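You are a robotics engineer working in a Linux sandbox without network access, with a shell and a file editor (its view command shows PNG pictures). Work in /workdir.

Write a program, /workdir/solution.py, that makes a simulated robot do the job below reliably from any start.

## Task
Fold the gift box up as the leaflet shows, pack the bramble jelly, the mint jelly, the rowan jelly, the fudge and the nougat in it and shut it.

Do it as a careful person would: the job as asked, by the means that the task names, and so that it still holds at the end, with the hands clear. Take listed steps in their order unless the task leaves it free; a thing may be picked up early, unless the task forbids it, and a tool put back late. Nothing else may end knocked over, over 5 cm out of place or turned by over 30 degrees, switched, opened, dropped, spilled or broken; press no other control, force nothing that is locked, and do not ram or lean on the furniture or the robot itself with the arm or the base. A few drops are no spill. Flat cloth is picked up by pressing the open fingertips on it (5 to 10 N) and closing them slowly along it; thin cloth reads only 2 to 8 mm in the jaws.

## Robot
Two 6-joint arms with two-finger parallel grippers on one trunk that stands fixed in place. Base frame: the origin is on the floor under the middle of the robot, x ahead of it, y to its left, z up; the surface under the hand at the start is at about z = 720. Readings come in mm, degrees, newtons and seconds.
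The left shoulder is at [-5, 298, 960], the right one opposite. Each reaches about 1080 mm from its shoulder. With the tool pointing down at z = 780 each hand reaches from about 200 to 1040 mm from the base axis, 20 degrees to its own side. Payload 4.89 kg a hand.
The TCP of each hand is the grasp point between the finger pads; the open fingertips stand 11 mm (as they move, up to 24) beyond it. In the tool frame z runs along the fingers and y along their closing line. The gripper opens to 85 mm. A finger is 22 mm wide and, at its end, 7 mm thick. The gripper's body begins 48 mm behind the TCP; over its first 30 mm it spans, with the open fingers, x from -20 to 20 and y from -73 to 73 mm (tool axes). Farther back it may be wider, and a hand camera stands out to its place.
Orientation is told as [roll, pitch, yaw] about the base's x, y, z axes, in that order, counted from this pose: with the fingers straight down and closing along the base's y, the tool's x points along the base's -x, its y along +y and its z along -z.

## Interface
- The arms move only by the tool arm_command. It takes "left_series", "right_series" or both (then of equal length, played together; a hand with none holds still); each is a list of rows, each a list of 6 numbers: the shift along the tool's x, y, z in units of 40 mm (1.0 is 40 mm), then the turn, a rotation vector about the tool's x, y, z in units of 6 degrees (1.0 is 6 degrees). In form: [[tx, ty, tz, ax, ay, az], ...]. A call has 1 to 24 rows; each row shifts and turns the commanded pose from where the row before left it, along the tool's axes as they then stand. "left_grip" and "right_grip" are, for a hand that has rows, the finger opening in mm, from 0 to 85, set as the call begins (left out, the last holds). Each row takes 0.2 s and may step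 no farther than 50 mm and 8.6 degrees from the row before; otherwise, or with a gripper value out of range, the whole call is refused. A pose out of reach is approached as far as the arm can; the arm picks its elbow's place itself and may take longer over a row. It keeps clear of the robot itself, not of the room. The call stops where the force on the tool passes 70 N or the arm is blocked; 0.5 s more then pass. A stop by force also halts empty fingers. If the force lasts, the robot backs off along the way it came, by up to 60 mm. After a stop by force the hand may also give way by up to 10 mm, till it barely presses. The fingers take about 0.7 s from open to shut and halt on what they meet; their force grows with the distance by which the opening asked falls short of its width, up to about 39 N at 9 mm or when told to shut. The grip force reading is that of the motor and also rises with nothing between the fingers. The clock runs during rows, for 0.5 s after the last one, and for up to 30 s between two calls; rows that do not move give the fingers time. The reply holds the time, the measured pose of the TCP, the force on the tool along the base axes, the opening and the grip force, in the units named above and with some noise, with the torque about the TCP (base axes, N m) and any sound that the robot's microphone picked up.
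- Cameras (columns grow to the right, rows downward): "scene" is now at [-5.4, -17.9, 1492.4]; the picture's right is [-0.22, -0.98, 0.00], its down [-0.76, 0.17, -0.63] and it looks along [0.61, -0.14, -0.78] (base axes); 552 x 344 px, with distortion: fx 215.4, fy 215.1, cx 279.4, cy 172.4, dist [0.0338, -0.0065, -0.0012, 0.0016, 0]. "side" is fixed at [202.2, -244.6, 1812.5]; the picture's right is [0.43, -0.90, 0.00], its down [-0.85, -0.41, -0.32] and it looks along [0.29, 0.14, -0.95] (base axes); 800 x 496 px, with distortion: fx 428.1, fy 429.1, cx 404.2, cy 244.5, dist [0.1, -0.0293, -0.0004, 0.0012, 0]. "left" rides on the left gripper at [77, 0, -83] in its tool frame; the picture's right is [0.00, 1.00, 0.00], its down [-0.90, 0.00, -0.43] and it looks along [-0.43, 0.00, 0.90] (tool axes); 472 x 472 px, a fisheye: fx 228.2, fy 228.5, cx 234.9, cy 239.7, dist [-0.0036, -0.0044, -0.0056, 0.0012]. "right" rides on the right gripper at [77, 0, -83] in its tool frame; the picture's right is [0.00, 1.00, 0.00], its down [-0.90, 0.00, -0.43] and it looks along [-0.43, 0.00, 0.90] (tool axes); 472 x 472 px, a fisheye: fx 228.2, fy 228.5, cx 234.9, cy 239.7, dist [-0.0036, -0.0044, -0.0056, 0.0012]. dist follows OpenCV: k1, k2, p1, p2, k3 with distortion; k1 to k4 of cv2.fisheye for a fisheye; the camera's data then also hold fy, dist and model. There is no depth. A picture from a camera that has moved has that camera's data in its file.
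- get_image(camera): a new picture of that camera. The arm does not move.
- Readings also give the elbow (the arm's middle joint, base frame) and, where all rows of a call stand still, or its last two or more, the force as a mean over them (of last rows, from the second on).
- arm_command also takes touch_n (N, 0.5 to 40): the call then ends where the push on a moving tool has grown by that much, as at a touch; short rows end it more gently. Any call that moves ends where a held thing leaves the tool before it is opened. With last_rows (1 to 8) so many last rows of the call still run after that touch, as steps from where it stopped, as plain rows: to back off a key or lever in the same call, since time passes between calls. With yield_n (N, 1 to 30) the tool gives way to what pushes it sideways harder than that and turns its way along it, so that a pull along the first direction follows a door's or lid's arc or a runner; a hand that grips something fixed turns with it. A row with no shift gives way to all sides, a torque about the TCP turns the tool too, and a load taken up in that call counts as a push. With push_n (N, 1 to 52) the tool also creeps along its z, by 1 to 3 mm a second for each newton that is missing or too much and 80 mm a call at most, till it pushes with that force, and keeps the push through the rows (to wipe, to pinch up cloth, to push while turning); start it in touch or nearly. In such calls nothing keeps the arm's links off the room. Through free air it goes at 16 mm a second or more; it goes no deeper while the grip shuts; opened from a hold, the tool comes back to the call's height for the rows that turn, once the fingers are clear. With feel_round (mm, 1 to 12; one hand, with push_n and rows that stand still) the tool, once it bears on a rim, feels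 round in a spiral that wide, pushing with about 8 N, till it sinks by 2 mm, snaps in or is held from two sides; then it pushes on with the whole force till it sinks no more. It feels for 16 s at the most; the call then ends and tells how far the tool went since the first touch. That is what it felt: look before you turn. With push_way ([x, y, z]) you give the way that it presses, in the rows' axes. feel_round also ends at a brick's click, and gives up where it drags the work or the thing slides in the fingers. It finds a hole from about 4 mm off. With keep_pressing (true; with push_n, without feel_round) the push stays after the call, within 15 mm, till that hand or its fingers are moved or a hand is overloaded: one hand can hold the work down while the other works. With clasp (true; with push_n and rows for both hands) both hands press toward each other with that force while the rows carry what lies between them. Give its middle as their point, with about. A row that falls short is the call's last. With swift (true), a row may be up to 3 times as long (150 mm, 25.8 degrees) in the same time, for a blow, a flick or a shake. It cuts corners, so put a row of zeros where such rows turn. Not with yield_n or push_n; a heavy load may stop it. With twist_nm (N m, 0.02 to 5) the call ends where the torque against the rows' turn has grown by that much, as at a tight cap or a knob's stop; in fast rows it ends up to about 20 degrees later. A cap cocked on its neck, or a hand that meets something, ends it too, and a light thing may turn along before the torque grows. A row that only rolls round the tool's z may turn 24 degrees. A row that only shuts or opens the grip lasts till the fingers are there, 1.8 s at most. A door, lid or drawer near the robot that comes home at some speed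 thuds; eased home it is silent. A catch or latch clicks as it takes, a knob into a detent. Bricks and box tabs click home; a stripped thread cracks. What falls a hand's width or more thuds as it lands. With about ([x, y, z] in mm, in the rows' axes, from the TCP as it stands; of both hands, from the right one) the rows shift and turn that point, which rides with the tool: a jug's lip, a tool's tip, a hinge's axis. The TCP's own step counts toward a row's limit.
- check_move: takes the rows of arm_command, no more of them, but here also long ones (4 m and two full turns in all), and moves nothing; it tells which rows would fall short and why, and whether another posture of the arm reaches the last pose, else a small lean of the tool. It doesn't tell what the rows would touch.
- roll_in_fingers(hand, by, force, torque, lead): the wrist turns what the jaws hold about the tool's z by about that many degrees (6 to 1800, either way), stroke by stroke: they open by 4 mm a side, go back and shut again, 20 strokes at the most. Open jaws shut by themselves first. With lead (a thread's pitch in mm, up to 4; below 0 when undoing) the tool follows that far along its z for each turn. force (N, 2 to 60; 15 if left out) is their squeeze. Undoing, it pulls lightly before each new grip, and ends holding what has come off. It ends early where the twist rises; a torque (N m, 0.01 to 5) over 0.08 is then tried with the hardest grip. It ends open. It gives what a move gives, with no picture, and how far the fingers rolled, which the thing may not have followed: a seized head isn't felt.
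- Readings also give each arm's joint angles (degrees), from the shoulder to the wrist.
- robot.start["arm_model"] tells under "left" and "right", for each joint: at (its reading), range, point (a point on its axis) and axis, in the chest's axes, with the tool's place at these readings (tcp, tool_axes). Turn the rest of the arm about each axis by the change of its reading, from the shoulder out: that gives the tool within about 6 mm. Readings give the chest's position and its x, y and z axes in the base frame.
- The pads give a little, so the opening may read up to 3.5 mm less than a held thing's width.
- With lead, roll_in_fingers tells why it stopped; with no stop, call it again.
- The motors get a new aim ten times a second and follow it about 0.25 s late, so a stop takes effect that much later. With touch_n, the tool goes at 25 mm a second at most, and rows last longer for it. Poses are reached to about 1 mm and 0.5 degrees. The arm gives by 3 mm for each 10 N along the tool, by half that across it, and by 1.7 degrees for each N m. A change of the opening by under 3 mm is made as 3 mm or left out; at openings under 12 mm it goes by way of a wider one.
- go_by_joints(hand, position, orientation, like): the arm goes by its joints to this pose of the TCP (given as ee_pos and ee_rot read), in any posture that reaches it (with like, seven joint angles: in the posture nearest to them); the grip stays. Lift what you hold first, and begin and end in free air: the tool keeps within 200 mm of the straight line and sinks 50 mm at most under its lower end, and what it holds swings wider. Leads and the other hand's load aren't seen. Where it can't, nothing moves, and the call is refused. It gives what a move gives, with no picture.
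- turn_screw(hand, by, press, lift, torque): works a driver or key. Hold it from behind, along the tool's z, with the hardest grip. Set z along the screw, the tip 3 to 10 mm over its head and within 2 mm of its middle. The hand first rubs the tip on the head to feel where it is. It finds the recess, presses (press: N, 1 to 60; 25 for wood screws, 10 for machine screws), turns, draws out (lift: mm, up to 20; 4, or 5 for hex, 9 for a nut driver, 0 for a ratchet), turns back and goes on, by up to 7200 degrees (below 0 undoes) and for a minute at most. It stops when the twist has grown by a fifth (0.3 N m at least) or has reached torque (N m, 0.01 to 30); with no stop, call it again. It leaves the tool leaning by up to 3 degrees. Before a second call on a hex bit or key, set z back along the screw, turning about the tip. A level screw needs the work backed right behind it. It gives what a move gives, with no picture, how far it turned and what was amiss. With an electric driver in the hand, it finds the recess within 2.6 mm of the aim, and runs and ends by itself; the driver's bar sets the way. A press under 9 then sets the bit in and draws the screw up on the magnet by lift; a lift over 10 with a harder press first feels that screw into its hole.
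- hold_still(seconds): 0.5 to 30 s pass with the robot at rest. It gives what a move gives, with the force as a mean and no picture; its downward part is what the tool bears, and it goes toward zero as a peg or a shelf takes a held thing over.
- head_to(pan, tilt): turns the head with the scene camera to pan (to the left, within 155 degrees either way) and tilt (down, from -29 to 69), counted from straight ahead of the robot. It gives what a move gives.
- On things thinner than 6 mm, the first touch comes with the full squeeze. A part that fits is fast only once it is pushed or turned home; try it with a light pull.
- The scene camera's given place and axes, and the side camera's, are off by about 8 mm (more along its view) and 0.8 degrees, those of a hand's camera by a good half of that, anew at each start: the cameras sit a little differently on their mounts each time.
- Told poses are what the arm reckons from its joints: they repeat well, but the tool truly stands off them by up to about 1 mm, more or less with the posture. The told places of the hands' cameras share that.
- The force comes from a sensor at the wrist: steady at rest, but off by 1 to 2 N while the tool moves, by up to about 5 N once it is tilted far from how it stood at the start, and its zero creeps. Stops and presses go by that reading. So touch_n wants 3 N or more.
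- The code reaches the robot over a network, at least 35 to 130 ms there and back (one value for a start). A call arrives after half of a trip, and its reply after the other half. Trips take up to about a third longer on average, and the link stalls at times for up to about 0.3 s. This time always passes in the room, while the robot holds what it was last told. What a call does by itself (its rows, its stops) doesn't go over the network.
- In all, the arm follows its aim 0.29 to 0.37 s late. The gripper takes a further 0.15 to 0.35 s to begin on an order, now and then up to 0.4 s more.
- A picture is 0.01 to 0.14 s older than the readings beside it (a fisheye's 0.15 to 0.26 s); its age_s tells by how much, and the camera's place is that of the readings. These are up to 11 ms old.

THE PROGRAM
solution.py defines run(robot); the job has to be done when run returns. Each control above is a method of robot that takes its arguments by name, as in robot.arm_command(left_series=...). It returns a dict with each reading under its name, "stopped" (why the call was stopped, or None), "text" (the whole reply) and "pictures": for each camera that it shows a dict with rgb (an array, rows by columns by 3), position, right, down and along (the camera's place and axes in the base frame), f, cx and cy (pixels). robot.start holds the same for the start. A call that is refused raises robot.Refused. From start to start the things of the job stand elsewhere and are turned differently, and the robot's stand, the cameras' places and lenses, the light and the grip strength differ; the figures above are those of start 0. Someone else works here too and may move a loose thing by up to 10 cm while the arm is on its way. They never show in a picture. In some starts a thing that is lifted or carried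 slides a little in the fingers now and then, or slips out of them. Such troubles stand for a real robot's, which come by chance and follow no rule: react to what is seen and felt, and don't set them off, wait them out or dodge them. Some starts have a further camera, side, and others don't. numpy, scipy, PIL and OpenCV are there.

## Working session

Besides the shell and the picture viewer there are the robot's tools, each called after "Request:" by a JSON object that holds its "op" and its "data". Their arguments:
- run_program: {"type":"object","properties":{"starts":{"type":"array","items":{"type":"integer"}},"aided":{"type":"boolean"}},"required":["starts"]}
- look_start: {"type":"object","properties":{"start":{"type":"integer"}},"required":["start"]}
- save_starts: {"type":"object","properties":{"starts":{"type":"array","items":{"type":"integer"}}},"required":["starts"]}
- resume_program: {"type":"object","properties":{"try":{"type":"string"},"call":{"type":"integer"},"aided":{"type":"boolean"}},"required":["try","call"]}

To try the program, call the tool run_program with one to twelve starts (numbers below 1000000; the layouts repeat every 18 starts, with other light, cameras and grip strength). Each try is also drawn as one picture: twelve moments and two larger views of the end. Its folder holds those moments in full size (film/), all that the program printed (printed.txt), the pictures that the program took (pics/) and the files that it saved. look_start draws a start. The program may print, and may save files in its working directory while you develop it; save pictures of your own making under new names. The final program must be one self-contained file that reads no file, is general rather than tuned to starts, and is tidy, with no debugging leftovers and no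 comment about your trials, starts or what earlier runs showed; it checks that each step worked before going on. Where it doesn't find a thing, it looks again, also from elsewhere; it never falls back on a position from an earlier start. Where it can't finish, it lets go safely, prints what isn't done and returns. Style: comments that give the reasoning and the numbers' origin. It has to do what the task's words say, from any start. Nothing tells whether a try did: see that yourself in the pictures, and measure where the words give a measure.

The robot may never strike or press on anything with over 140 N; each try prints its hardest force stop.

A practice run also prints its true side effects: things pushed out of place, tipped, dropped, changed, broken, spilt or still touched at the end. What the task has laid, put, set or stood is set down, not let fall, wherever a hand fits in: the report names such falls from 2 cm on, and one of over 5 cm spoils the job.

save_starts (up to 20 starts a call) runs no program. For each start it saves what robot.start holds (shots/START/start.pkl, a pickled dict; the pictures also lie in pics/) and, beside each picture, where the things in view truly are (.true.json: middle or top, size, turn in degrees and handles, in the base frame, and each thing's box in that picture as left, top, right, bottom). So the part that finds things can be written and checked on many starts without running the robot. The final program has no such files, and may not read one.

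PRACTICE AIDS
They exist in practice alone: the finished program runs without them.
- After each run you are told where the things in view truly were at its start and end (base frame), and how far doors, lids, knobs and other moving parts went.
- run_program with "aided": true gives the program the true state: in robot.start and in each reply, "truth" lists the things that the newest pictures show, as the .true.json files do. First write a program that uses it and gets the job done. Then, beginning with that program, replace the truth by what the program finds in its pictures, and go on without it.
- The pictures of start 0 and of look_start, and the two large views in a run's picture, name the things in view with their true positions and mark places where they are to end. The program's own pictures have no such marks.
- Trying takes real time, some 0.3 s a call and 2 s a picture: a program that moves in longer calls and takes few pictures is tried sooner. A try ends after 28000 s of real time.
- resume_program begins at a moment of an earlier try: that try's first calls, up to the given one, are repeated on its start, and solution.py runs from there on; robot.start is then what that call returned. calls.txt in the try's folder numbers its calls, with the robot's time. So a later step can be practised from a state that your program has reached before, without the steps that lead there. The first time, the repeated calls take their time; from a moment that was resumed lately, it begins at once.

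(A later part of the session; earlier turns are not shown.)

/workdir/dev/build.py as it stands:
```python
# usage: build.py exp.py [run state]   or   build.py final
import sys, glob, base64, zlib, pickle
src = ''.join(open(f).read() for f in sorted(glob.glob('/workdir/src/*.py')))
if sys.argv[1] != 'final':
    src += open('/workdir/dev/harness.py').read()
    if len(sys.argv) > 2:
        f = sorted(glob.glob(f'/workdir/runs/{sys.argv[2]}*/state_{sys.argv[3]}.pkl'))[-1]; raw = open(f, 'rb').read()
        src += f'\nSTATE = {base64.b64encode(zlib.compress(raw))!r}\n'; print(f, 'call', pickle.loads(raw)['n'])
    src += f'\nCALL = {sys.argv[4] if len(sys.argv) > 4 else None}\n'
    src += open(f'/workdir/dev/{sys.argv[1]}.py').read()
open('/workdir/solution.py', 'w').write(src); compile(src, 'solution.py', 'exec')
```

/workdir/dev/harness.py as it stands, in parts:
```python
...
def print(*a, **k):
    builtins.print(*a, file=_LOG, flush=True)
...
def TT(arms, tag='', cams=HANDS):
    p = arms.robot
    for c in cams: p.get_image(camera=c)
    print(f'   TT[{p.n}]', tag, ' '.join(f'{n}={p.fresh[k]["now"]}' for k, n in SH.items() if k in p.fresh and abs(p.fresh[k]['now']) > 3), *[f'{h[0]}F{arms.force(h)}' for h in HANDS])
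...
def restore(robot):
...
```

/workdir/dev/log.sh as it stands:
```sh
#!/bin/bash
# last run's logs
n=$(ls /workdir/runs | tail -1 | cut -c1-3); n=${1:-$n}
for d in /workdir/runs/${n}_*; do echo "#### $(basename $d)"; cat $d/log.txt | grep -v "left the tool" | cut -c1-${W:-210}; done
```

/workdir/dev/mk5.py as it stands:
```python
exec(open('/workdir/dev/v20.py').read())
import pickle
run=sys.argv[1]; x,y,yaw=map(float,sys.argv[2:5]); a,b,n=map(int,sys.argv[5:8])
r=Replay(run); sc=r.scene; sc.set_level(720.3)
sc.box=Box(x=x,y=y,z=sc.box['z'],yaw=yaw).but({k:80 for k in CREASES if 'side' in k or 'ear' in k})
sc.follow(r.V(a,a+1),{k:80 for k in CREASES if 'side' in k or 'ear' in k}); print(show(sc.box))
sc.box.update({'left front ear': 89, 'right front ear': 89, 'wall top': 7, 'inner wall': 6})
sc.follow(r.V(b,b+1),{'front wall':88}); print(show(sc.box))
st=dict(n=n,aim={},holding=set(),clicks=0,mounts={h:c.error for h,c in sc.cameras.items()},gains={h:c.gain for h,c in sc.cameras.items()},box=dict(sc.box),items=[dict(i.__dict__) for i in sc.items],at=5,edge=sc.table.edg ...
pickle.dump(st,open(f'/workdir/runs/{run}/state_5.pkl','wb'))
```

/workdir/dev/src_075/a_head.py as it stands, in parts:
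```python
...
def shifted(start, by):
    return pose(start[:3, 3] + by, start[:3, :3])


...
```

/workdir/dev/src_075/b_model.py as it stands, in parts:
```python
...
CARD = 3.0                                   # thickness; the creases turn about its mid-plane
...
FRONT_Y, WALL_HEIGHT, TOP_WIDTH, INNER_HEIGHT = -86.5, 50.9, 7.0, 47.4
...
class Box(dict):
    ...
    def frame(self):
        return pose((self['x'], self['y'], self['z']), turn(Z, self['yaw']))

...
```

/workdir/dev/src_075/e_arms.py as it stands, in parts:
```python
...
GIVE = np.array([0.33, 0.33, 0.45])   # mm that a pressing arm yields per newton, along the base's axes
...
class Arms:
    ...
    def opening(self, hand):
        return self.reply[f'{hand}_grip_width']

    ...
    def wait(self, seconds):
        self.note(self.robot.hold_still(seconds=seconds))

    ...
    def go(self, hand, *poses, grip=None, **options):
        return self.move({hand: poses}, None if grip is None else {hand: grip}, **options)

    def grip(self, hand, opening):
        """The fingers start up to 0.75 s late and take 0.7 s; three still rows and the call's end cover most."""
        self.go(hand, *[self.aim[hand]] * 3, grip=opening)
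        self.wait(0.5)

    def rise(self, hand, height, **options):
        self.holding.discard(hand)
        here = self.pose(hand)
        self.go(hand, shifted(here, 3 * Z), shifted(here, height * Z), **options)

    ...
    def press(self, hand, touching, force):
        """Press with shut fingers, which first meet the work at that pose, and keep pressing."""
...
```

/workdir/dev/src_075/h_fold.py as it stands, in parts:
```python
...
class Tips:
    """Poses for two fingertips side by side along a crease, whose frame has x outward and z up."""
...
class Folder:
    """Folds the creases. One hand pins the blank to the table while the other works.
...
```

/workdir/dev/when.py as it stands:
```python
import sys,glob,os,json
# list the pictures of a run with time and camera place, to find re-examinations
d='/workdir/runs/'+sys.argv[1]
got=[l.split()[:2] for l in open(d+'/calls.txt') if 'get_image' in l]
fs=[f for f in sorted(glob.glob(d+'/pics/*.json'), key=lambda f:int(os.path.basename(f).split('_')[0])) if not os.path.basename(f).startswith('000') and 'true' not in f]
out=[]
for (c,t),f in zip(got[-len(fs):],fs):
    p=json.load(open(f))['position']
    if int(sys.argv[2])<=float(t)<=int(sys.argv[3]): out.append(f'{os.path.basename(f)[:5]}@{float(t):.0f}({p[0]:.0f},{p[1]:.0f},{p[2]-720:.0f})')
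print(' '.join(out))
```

```bash
cd /workdir && cat > dev/tray.py <<'E'
import glob,os,sys
from PIL import Image, ImageDraw
ds=sorted(glob.glob(f'/workdir/runs/{sys.argv[1]}_start*')); mirrored={2*0+16,1}
S=250; W=Image.new('RGB',(S*6,S*2*((len(ds)+5)//6)))
for i,d in enumerate(ds):
    s=int(d.split('start')[-1]); m=s%18 in mirrored
    p=sorted(glob.glob(d+'/pics/*.png'), key=lambda f:int(os.path.basename(f).split('_')[0]))
    a=Image.open(p[-9 if m else -8]).convert('RGB').crop((0,50,240,290) if m else (232,50,472,290)).resize((S,S))
    b=Image.open(p[-1]).convert('RGB').crop((70,40,402,372)).resize((S,S))
    for k,im in enumerate((a,b)):
        ImageDraw.Draw(im).text((5,5),str(s),fill=(0,0,255)); W.paste(im,(S*(i%6),S*(2*(i//6)+k)))
W.save('/workdir/pics/a.png')
E
python3 dev/tray.py 075; python3 - <<'E'
for s in (412,417):
    L=[l.split() for l in open(f'/workdir/runs/075_start{s}/calls.txt')]
    t=[float(l[1]) for l in L]; k=[l[3] for l in L]
    d=[i for i in range(1,len(L)) if k[i]=='hold_still' and t[i]-t[i-1]>7.5]
    i=d[6]; print(s,' '.join(f'{L[j][0]}:{k[j][0]}{t[j]-t[j-1]:.1f}' for j in range(i-8,i+48)))
E
python3 dev/when.py 075_start417 330 440
```

```text
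412 243:a2.9 244:a2.3 245:a4.5 246:h1.1 247:g0.1 248:g0.1 249:a3.5 250:a4.3 251:h8.6 252:a3.2 253:a1.3 254:a2.2 255:a1.3 256:a3.4 257:a1.0 258:a3.5 259:a2.9 260:a1.6 261:a1.8 262:a1.7 263:a1.8 264:a1.3 265:a1.1 266:a1.3 267:a1.3 268:a1.0 269:a1.2 270:a2.1 271:a2.4 272:a1.3 273:a1.7 274:a1.7 275:a2.1 276:a0.9 277:a1.7 278:a2.3 279:a2.3 280:a2.3 281:a2.3 282:a2.3 283:a2.3 284:a2.3 285:a2.3 286:a2.3 287:a2.3 288:a3.1 289:a3.2 290:a2.3 291:a1.3 292:a1.1 293:a0.9 294:a0.9 295:a1.3 296:h1.1 297:a1.9 298:h1.2
417 216:a4.6 217:h1.1 218:g0.2 219:g0.1 220:a4.3 221:a1.6 222:a1.3 223:a4.4 224:h8.7 225:a2.8 226:a1.4 227:a5.0 228:a1.8 229:a3.6 230:a3.0 231:a1.8 232:a1.8 233:a1.8 234:a2.3 235:a1.4 236:a1.2 237:a2.0 238:a1.3 239:a1.8 240:a1.2 241:a1.8 242:a2.0 243:a2.6 244:a1.5 245:a1.1 246:a1.8 247:a1.9 248:a2.5 249:a3.2 250:a3.3 251:a2.4 252:a1.3 253:a1.2 254:a1.0 255:a1.0 256:a1.8 257:h1.1 258:a2.0 259:h1.1 260:a1.2 261:a1.6 262:a1.5 263:a1.0 264:a4.2 265:h1.2 266:g0.1 267:g0.1 268:a2.8 269:a1.0 270:h1.1 271:g0.2
214_l@330(580,-59,206) 215_r@330(633,-224,91) 225_l@357(725,51,207) 226_r@357(633,-224,91) 230_l@363(674,79,276) 231_r@363(677,-257,277) 235_l@367(674,80,276) 236_r@367(678,-256,278) 244_l@380(630,-30,100) 245_r@380(678,-256,278) 257_l@406(631,-28,100) 258_r@406(709,-287,199)
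```

View /workdir/pics/a.png

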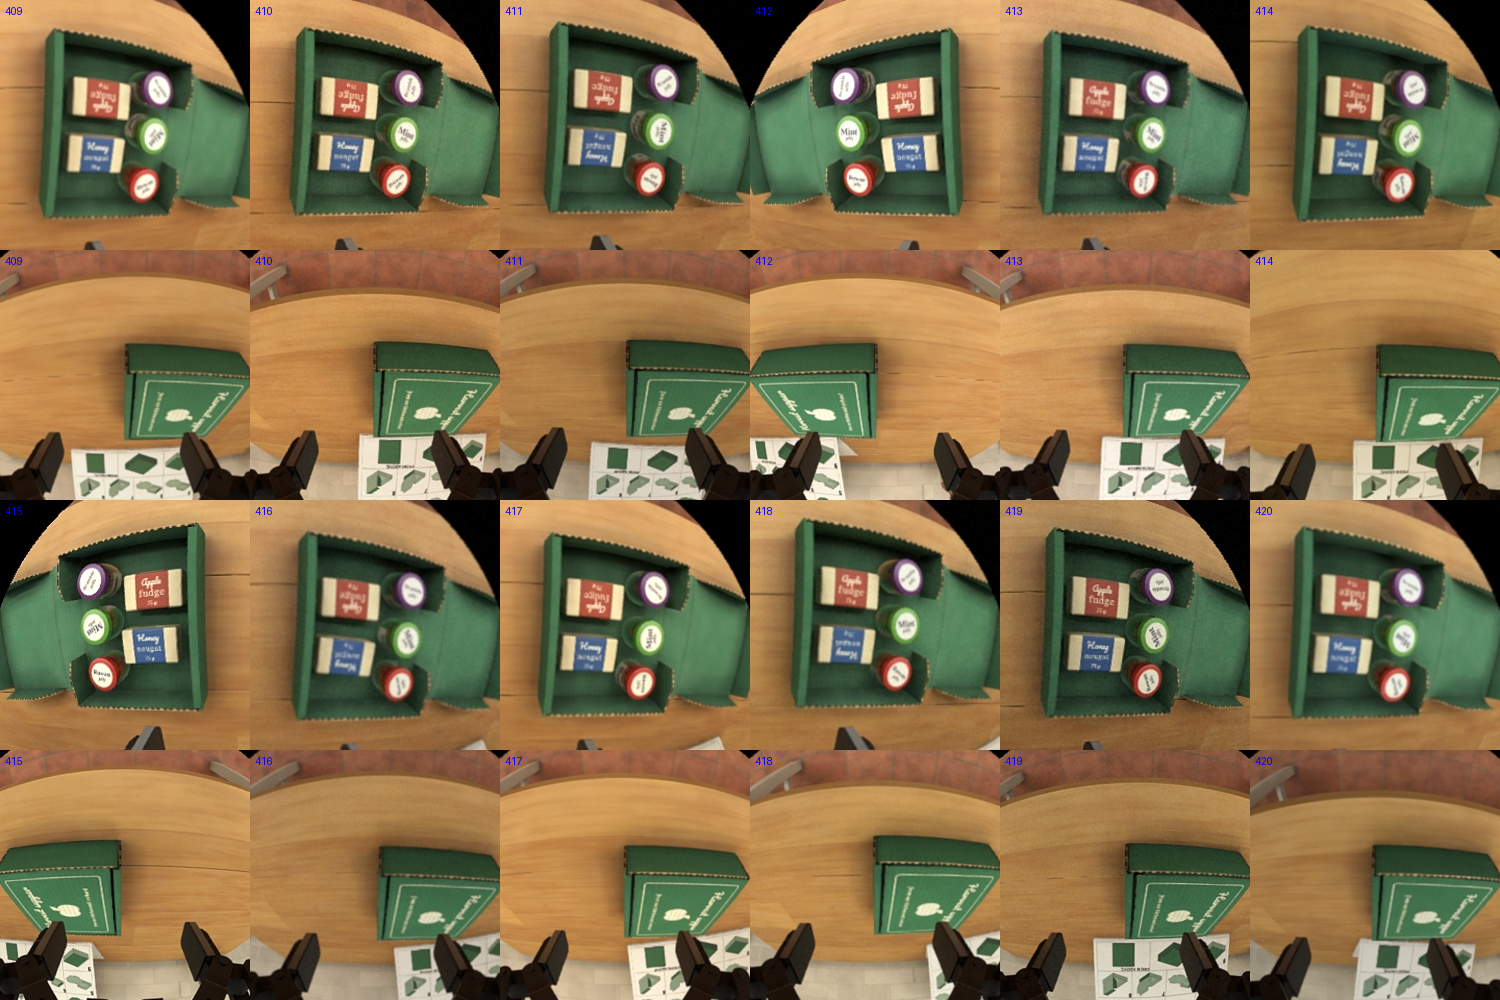

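```bash
cd /workdir && python3 dev/mk5.py 075_start417 714 -110 0 235 257 248 && cat > dev/x74.py <<'E'
FORCE = 20
def seat(s):
    arms, hand = s.arms, s.lid_hand
    finger = Tips(s.frame(72, FRONT_Y, 90), 0)
    def T(x): TT(arms, f'{x} w={arms.opening("right")} clicks={arms.clicks}')
    T('start')
    arms.press(hand, finger((TOP_WIDTH, WALL_HEIGHT + CARD + 8), lean=30, face=0), FORCE); T('pressed')
    for _ in range(5):
        arms.grip(s.front_hand, 12); T('loose')
        if arms.clicks: break
        arms.go(hand, shifted(arms.aim[hand], -GIVE * 4 * Z))
        arms.grip(s.front_hand, 0); T('tight')
    arms.grip(s.front_hand, 40); T('open')
    arms.rise(hand, 30)
    arms.go(hand, finger((130, 150), lean=30, face=0))
    arms.rise(s.front_hand, 100); T('end')
    arms.wait(20); T('later')
    front = Tips(s.frame(0, FRONT_Y, -90), 0)
    arms.press(s.front_hand, front((0, WALL_HEIGHT + CARD), lean=20, face=0), 25); T('held')
    arms.wait(30); arms.rise(s.front_hand, 100); T('after hold')
def run(robot):
    arms, scene, mover, begun, at = restore(robot)
    arms.begun = begun
    seat(Folder(arms, scene, mover))
E
python3 dev/build.py x74 075_start417 5 248
```

```text
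lsid=77.2 lear=84.2 lear=88.5 rsid=75.6 rear=83.5 rear=84.9 x=709.5 y=-120.7 z=720.3 yaw=0.6
fwal=89.2 wtop=7.7 iwal=6.7 lsid=77.2 lear=89.2 lear=88.9 rsid=75.2 rear=88.8 rear=85.2 x=710.2 y=-117.6 z=720.3
/workdir/runs/075_start417/state_5.pkl call 248
```

Request:
{"op": "resume_program", "data": {"try": "075_start417", "call": 248, "aided": true}}

```text
start 417: the program ran to its end; ended at 565 s after 37 calls; force stops 0; side effects: none; picture: runs/076_start417/film.png
truly, at the start (base frame, mm): gift box middle [715.0, -112.0, 721.0], turned 4.0 degrees; bramble jelly middle [668.0, -356.0, 741.0], turned -120.0 degrees; gift box inside top [715.0, -111.0, 723.0], turned 4.0 degrees; mint jelly middle [856.0, -331.0, 741.0], turned -174.0 degrees; rowan jelly middle [767.0, -396.0, 741.0], turned 10.0 degrees; fudge middle [610.0, 391.0, 732.0], turned -85.0 degrees; nougat middle [587.0, 277.0, 732.0], turned 139.0 degrees; gift box lid flap middle [692.0, 209.0, 721.0], turned to 0.0 degrees (shut 90.0, open 0.0); gift box lid middle [700.0, 106.0, 721.0], turned to 0.0 degrees (shut 90.0, open 0.0); gift box left lid wing middle [588.0, 102.0, 721.0], turned to 0.0 degrees (shut 90.0, open 0.0); gift box right lid wing middle [811.0, 118.0, 721.0], turned to 0.0 degrees (shut 90.0, open 0.0); gift box left front ear middle [602.0, -233.0, 721.0], turned to -0.0 degrees (shut 90.0, open 0.0); gift box back wall middle [707.0, 0.0, 721.0], turned to -0.0 degrees (shut 90.0, open 0.0); gift box left back ear middle [586.0, -10.0, 721.0], turned to 0.0 degrees (shut 90.0, open 0.0); gift box right back ear middle [829.0, 8.0, 721.0], turned to 0.0 degrees (shut 90.0, open 0.0); gift box left side middle [594.0, -121.0, 721.0], turned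 to 0.0 degrees (shut 90.0, open 0.0)
truly, at the end (base frame, mm): gift box middle [712.0, -117.0, 722.0], turned 0.0 degrees; bramble jelly middle [654.0, -416.0, 741.0], turned -120.0 degrees; gift box inside top [712.0, -115.0, 723.0], turned 0.0 degrees; mint jelly middle [856.0, -331.0, 741.0], turned -174.0 degrees; rowan jelly middle [767.0, -396.0, 741.0], turned 10.0 degrees; fudge middle [610.0, 391.0, 732.0], turned -85.0 degrees; nougat middle [587.0, 277.0, 732.0], turned 139.0 degrees; gift box wall top middle [713.0, -200.0, 773.0], turned to 83.9 degrees (shut 90.0, open 0.0); gift box right back ear middle [780.0, -31.0, 748.0], turned to 85.9 degrees (shut 90.0, open 0.0); gift box inner wall middle [713.0, -196.0, 748.0], turned to 95.3 degrees (shut 90.0, open 0.0); gift box front wall middle [713.0, -203.0, 747.0], turned to 89.5 degrees (shut 90.0, open 0.0); gift box right side middle [809.0, -116.0, 747.0], turned to 88.9 degrees (shut 90.0, open 0.0); gift box left front ear middle [645.0, -201.0, 748.0], turned to 89.6 degrees (shut 90.0, open 0.0); gift box right front ear middle [781.0, -199.0, 748.0], turned to 89.6 degrees (shut 90.0, open 0.0); gift box back wall middle [711.0, -4.0, 722.0], turned to -0.1 degrees (shut 90.0, open 0.0); gift box left side middle [615.0, -117.0, 747.0], turned to 88.9 degrees (shut 90.0, open 0.0)
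truly, parts that move: gift box lid flap turns from 90 (shut) to 0 (open) degrees: 0 at the start, 0 to 0 on the way, 0 at the end; gift box lid turns from 90 (shut) to 0 (open) degrees: 0 at the start, -0.1 to 0 on the way, -0 at the end; gift box left lid wing turns from 90 (shut) to 0 (open) degrees: 0 at the start, 0 to 0.1 on the way, 0.1 at the end; gift box right lid wing turns from 90 (shut) to 0 (open) degrees: 0 at the start, 0 to 0 on the way, 0 at the end; gift box left front ear turns from 90 (shut) to 0 (open) degrees: -0 at the start, -5.3 to 142 on the way, 89.6 at the end; gift box back wall turns from 90 (shut) to 0 (open) degrees: -0 at the start, -0.1 to 0.1 on the way, -0.1 at the end; gift box left back ear turns from 90 (shut) to 0 (open) degrees: 0 at the start, -5.3 to 150.2 on the way, 88.9 at the end; gift box right back ear turns from 90 (shut) to 0 (open) degrees: 0 at the start, -1.5 to 145.4 on the way, 85.9 at the end
```

```bash
cd /workdir && python3 dev/build.py final; W=230 bash dev/log.sh
```

```text
#### 076_start417
   TT[250] start w=9.1 clicks=0 LS=88.4 RS=88.4 LFE=89.6 RFE=89.6 LBE=88.9 RBE=85.9 FW=90.0 WT=71.4 IW=108.7 lF[ 0.7 -0.5 -0.4] rF[0.  0.6 0.8]
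   TT[258] pressed w=9.1 clicks=0 LS=88.5 RS=88.5 LFE=89.6 RFE=89.6 LBE=88.9 RBE=85.9 FW=90.0 WT=73.2 IW=107.0 lF[ 1.7 -0.3 18.7] rF[ 2.1 -0.1 -2.3]
   [259] seat:1990>grip:794 heard: click, click
   TT[262] loose w=12.5 clicks=2 LS=88.9 RS=88.9 LFE=89.6 RFE=89.6 LBE=88.9 RBE=85.9 FW=89.5 WT=83.6 IW=95.6 lF[ 1.9  0.1 16.8] rF[0.2 0.5 0.4]
   TT[266] open w=40.3 clicks=2 LS=88.9 RS=88.9 LFE=89.6 RFE=89.6 LBE=88.9 RBE=85.9 FW=89.5 WT=83.9 IW=95.3 lF[ 1.7  0.2 16.7] rF[-0.1  0.4 -0.4]
   TT[271] end w=40.3 clicks=2 LS=88.9 RS=88.9 LFE=89.6 RFE=89.6 RBE=85.9 FW=89.5 WT=83.9 IW=95.3 lF[ 0.9 -0.7 -0.3] rF[0.4 0.3 0. ]
   TT[274] later w=40.3 clicks=2 LS=88.9 RS=88.9 LFE=89.6 RFE=89.6 RBE=85.9 FW=89.5 WT=83.9 IW=95.3 lF[ 0.5 -1.2 -0.3] rF[0.1 0.6 0.3]
   TT[281] held w=0.0 clicks=2 LS=88.9 RS=88.9 LFE=89.6 RFE=89.6 RBE=85.9 FW=89.5 WT=83.9 IW=95.3 lF[ 0.6 -1.3  0.2] rF[-1.7 -0.3 25.8]
   TT[285] after hold w=0.0 clicks=2 LS=88.9 RS=88.9 LFE=89.6 RFE=89.6 RBE=85.9 FW=89.5 WT=83.9 IW=95.3 lF[ 0.6 -1.3  0.2] rF[ 0.2 -0.8 -0.5]
```

```bash
cd /workdir && sed -i 's/^FORCE = 20/FORCE = 28/' dev/x74.py && python3 dev/build.py x74 075_start417 5 248
```

```text
/workdir/runs/075_start417/state_5.pkl call 248
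```

Request:
{"op": "resume_program", "data": {"try": "075_start417", "call": 248, "aided": true}}

```text
start 417: the program ran to its end; ended at 565 s after 37 calls; force stops 0; side effects: none; picture: runs/077_start417/film.png
truly, at the start (base frame, mm): gift box middle [715.0, -112.0, 721.0], turned 4.0 degrees; bramble jelly middle [668.0, -356.0, 741.0], turned -120.0 degrees; gift box inside top [715.0, -111.0, 723.0], turned 4.0 degrees; mint jelly middle [856.0, -331.0, 741.0], turned -174.0 degrees; rowan jelly middle [767.0, -396.0, 741.0], turned 10.0 degrees; fudge middle [610.0, 391.0, 732.0], turned -85.0 degrees; nougat middle [587.0, 277.0, 732.0], turned 139.0 degrees; gift box lid flap middle [692.0, 209.0, 721.0], turned to 0.0 degrees (shut 90.0, open 0.0); gift box lid middle [700.0, 106.0, 721.0], turned to 0.0 degrees (shut 90.0, open 0.0); gift box left lid wing middle [588.0, 102.0, 721.0], turned to 0.0 degrees (shut 90.0, open 0.0); gift box right lid wing middle [811.0, 118.0, 721.0], turned to 0.0 degrees (shut 90.0, open 0.0); gift box left front ear middle [602.0, -233.0, 721.0], turned to -0.0 degrees (shut 90.0, open 0.0); gift box back wall middle [707.0, 0.0, 721.0], turned to -0.0 degrees (shut 90.0, open 0.0); gift box left back ear middle [586.0, -10.0, 721.0], turned to 0.0 degrees (shut 90.0, open 0.0); gift box right back ear middle [829.0, 8.0, 721.0], turned to 0.0 degrees (shut 90.0, open 0.0); gift box left side middle [594.0, -121.0, 721.0], turned to 0.0 degrees (shut 90.0, open 0.0)
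truly, at the end (base frame, mm): gift box middle [712.0, -117.0, 722.0], turned 0.0 degrees; bramble jelly middle [654.0, -416.0, 741.0], turned -120.0 degrees; gift box inside top [712.0, -115.0, 723.0], turned 0.0 degrees; mint jelly middle [856.0, -331.0, 741.0], turned -174.0 degrees; rowan jelly middle [767.0, -396.0, 741.0], turned 10.0 degrees; fudge middle [610.0, 391.0, 732.0], turned -85.0 degrees; nougat middle [587.0, 277.0, 732.0], turned 139.0 degrees; gift box wall top middle [713.0, -200.0, 772.0], turned to 91.0 degrees (shut 90.0, open 0.0); gift box right back ear middle [780.0, -31.0, 747.0], turned to 85.9 degrees (shut 90.0, open 0.0); gift box front wall middle [713.0, -203.0, 747.0], turned to 89.4 degrees (shut 90.0, open 0.0); gift box inner wall middle [713.0, -196.0, 747.0], turned to 88.2 degrees (shut 90.0, open 0.0); gift box right side middle [809.0, -116.0, 747.0], turned to 89.3 degrees (shut 90.0, open 0.0); gift box right front ear middle [780.0, -200.0, 747.0], turned to 89.6 degrees (shut 90.0, open 0.0); gift box back wall middle [711.0, -4.0, 722.0], turned to -0.1 degrees (shut 90.0, open 0.0); gift box left side middle [615.0, -117.0, 747.0], turned to 89.3 degrees (shut 90.0, open 0.0); gift box left back ear middle [643.0, -33.0, 747.0], turned to 88.9 degrees (shut 90.0, open 0.0)
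truly, parts that move: gift box lid flap turns from 90 (shut) to 0 (open) degrees: 0 at the start, 0 to 0 on the way, 0 at the end; gift box lid turns from 90 (shut) to 0 (open) degrees: 0 at the start, 0 to 0 on the way, -0 at the end; gift box left lid wing turns from 90 (shut) to 0 (open) degrees: 0 at the start, 0 to 0 on the way, 0 at the end; gift box right lid wing turns from 90 (shut) to 0 (open) degrees: 0 at the start, 0 to 0.1 on the way, 0.1 at the end; gift box left front ear turns from 90 (shut) to 0 (open) degrees: -0 at the start, -0 to 89.6 on the way, 89.6 at the end; gift box back wall turns from 90 (shut) to 0 (open) degrees: -0 at the start, -0.1 to 0.1 on the way, -0.1 at the end; gift box left back ear turns from 90 (shut) to 0 (open) degrees: 0 at the start, 0 to 88.9 on the way, 88.9 at the end; gift box right back ear turns from 90 (shut) to 0 (open) degrees: 0 at the start, 0 to 85.9 on the way, 85.9 at the end
```

```bash
cd /workdir && W=200 bash dev/log.sh; python3 dev/build.py x74 071_start409 5 289
```

```text
#### 077_start417
   TT[250] start w=9.1 clicks=0 LS=88.4 RS=88.4 LFE=89.6 LBE=88.9 RBE=85.9 FW=90.0 WT=71.4 IW=108.7 lF[ 0.7 -0.5 -0.4] rF[0.  0.6 0.8]
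   TT[259] pressed w=9.1 clicks=0 LS=88.7 RS=88.7 LFE=89.6 RFE=89.6 LBE=88.9 RBE=85.9 FW=90.0 WT=77.3 IW=103.1 lF[ 1.1  0.6 25.7] rF[ 1.5  0.  -3.3]
   [260] seat:1990>grip:794 heard: click, click
   TT[263] loose w=12.5 clicks=2 LS=89.3 RS=89.3 LFE=89.6 RFE=89.6 LBE=88.9 RBE=85.9 FW=90.0 WT=90.4 IW=88.8 lF[ 1.6  1.3 23.9] rF[0.2 0.5 0.2]
   TT[267] open w=40.3 clicks=2 LS=89.3 RS=89.3 LFE=89.6 RFE=89.6 LBE=88.9 RBE=85.9 FW=89.8 WT=91.0 IW=88.2 lF[ 1.8  0.6 23.7] rF[0.6 0.6 0.5]
   TT[272] end w=40.3 clicks=2 LS=89.3 RS=89.3 LFE=89.6 RFE=89.6 LBE=88.9 RBE=85.9 FW=89.4 WT=91.0 IW=88.2 lF[ 0.9 -1.4  0.5] rF[0.7 0.4 0.6]
   TT[275] later w=40.3 clicks=2 LS=89.3 RS=89.3 RFE=89.6 LBE=88.9 RBE=85.9 FW=89.4 WT=91.0 IW=88.2 lF[ 0.9 -1.5  0.7] rF[0.4 0.2 0.4]
   TT[281] held w=0.0 clicks=2 LS=89.3 RS=89.3 RFE=89.6 LBE=88.9 RBE=85.9 FW=89.4 WT=91.0 IW=88.2 lF[ 1.2 -1.3  0.1] rF[-1.3 -0.5 23.5]
   TT[285] after hold w=0.0 clicks=2 LS=89.3 RS=89.3 RFE=89.6 LBE=88.9 RBE=85.9 FW=89.4 WT=91.0 IW=88.2 lF[ 0.7 -0.9  0.4] rF[ 0.3 -0.6 -0.3]
/workdir/runs/071_start409/state_5.pkl call 231
```

Request:
{"op": "resume_program", "data": {"try": "072_start409", "call": 289, "aided": true}}

```text
start 409: the program ran to its end; ended at 567 s after 46 calls; force stops 0; side effects: none; picture: runs/078_start409/film.png
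truly, at the start (base frame, mm): gift box middle [712.0, -84.0, 721.0], turned -2.0 degrees; bramble jelly middle [566.0, -392.0, 741.0], turned 47.0 degrees; gift box inside top [712.0, -83.0, 723.0], turned -2.0 degrees; mint jelly middle [852.0, -454.0, 741.0], turned -39.0 degrees; rowan jelly middle [759.0, -348.0, 741.0], turned 115.0 degrees; fudge middle [606.0, 310.0, 732.0], turned -125.0 degrees; nougat middle [900.0, 342.0, 732.0], turned 74.0 degrees; gift box left lid wing middle [608.0, 142.0, 721.0], turned to 0.0 degrees (shut 90.0, open 0.0); gift box lid flap middle [723.0, 237.0, 721.0], turned to 0.0 degrees (shut 90.0, open 0.0); gift box lid middle [720.0, 135.0, 721.0], turned to 0.0 degrees (shut 90.0, open 0.0); gift box left back ear middle [594.0, 31.0, 721.0], turned to 0.0 degrees (shut 90.0, open 0.0); gift box inner wall middle [706.0, -254.0, 721.0], turned to -0.0 degrees (shut 90.0, open 0.0); gift box back wall middle [716.0, 28.0, 721.0], turned to -0.0 degrees (shut 90.0, open 0.0); gift box wall top middle [707.0, -226.0, 721.0], turned to -0.0 degrees (shut 90.0, open 0.0); gift box left front ear middle [586.0, -193.0, 721.0], turned to -0.0 degrees (shut 90.0, open 0.0); gift box front wall middle [708.0, -197.0, 721.0], turned to -0.0 degrees (shut 90.0, open 0.0)
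truly, at the end (base frame, mm): gift box middle [716.0, -72.0, 722.0], turned -1.0 degrees; bramble jelly middle [566.0, -392.0, 741.0], turned 47.0 degrees; gift box inside top [716.0, -71.0, 723.0], turned -1.0 degrees; mint jelly middle [852.0, -454.0, 741.0], turned -39.0 degrees; rowan jelly middle [759.0, -348.0, 741.0], turned 115.0 degrees; fudge middle [598.0, 378.0, 732.0], turned -126.0 degrees; nougat middle [900.0, 342.0, 732.0], turned 74.0 degrees; gift box wall top middle [715.0, -156.0, 773.0], turned to 83.5 degrees (shut 90.0, open 0.0); gift box right back ear middle [786.0, 12.0, 748.0], turned to 85.5 degrees (shut 90.0, open 0.0); gift box inner wall middle [715.0, -152.0, 748.0], turned to 95.6 degrees (shut 90.0, open 0.0); gift box front wall middle [715.0, -159.0, 747.0], turned to 89.5 degrees (shut 90.0, open 0.0); gift box right side middle [813.0, -74.0, 747.0], turned to 88.9 degrees (shut 90.0, open 0.0); gift box right front ear middle [783.0, -157.0, 748.0], turned to 89.6 degrees (shut 90.0, open 0.0); gift box back wall middle [718.0, 40.0, 722.0], turned to -0.1 degrees (shut 90.0, open 0.0); gift box left side middle [619.0, -71.0, 747.0], turned to 88.9 degrees (shut 90.0, open 0.0); gift box left back ear middle [649.0, 13.0, 748.0], turned to 88.3 degrees (shut 90.0, open 0.0)
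truly, parts that move: gift box left lid wing turns from 90 (shut) to 0 (open) degrees: 0 at the start, 0 to 0 on the way, 0 at the end; gift box lid flap turns from 90 (shut) to 0 (open) degrees: 0 at the start, 0 to 0 on the way, 0 at the end; gift box lid turns from 90 (shut) to 0 (open) degrees: 0 at the start, 0 to 0 on the way, 0 at the end; gift box left back ear turns from 90 (shut) to 0 (open) degrees: 0 at the start, 0 to 88.3 on the way, 88.3 at the end; gift box inner wall turns from 90 (shut) to 0 (open) degrees: -0 at the start, -0 to 119.6 on the way, 95.6 at the end; gift box back wall turns from 90 (shut) to 0 (open) degrees: -0 at the start, -0.6 to -0 on the way, -0.1 at the end; gift box wall top turns from 90 (shut) to 0 (open) degrees: -0 at the start, -0 to 83.5 on the way, 83.5 at the end; gift box left front ear turns from 90 (shut) to 0 (open) degrees: -0 at the start, -0 to 90 on the way, 89.6 at the end
```

```bash
cd /workdir && python3 dev/build.py final; W=200 bash dev/log.sh
```

```text
#### 078_start409
   TT[291] start w=9.2 clicks=0 LS=87.9 RS=87.9 LFE=90.0 LBE=88.3 RBE=85.5 FW=90.5 WT=60.1 IW=119.4 lF[ 1.2  0.1 -1.9] rF[ 0.3 -0.2 -0.6]
   TT[300] pressed w=9.2 clicks=0 LS=88.0 RS=88.0 LFE=89.9 RFE=89.9 LBE=88.3 RBE=85.5 FW=90.5 WT=60.7 IW=118.8 lF[ 0.2  2.2 26.6] rF[ 1.8 -0.2 -6.1]
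   TT[304] loose w=14.8 clicks=0 LS=88.3 RS=88.3 LFE=89.5 RFE=89.5 LBE=88.3 RBE=85.5 FW=89.2 WT=72.9 IW=99.2 lF[ 1.6  2.4 23.2] rF[-1.3  2.   2. ]
   TT[309] tight w=9.2 clicks=0 LS=88.5 RS=88.5 LFE=89.6 RFE=89.6 LBE=88.3 RBE=85.5 FW=89.9 WT=74.0 IW=106.3 lF[ 0.3  4.8 25.2] rF[ 0.8 -2.9  2.8]
   [310] seat:1990>grip:794 heard: click, click
   TT[313] loose w=12.5 clicks=2 LS=88.9 RS=88.9 LFE=89.6 RFE=89.6 LBE=88.3 RBE=85.5 FW=89.5 WT=83.4 IW=95.8 lF[ 1.   2.8 23. ] rF[0.7 0.3 0.4]
   TT[317] open w=40.5 clicks=2 LS=88.9 RS=88.9 LFE=89.6 RFE=89.6 LBE=88.3 RBE=85.5 FW=89.5 WT=83.5 IW=95.6 lF[ 1.4  2.7 23.2] rF[1.  0.6 0.4]
   TT[322] end w=40.5 clicks=2 LS=88.9 RS=88.9 LFE=89.6 RFE=89.6 LBE=88.3 RBE=85.5 FW=89.5 WT=83.5 IW=95.6 lF[ 0.8 -0.5 -1.7] rF[0.  0.2 0.5]
   TT[325] later w=40.5 clicks=2 LS=88.9 RS=88.9 RFE=89.6 LBE=88.3 RBE=85.5 FW=89.5 WT=83.5 IW=95.6 lF[ 0.7 -0.3 -2. ] rF[ 0.1 -0.4  0.1]
   TT[331] held w=0.0 clicks=2 LS=88.9 RS=88.9 RFE=89.6 LBE=88.3 RBE=85.5 FW=89.5 WT=83.5 IW=95.6 lF[ 0.9 -0.3 -2.1] rF[-1.8 -0.4 21.5]
   TT[335] after hold w=0.0 clicks=2 LS=88.9 RS=88.9 RFE=89.6 LBE=88.3 RBE=85.5 FW=89.5 WT=83.5 IW=95.6 lF[ 1.4 -0.4 -1.5] rF[-0.1 -0.3 -0.7]
```

```bash
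cd /workdir && cmp solution.py dev/solution_075.py && cmp solution.py runs/075_start420/solution.py && echo "solution.py is the tested file"
```

```text
solution.py is the tested file
```

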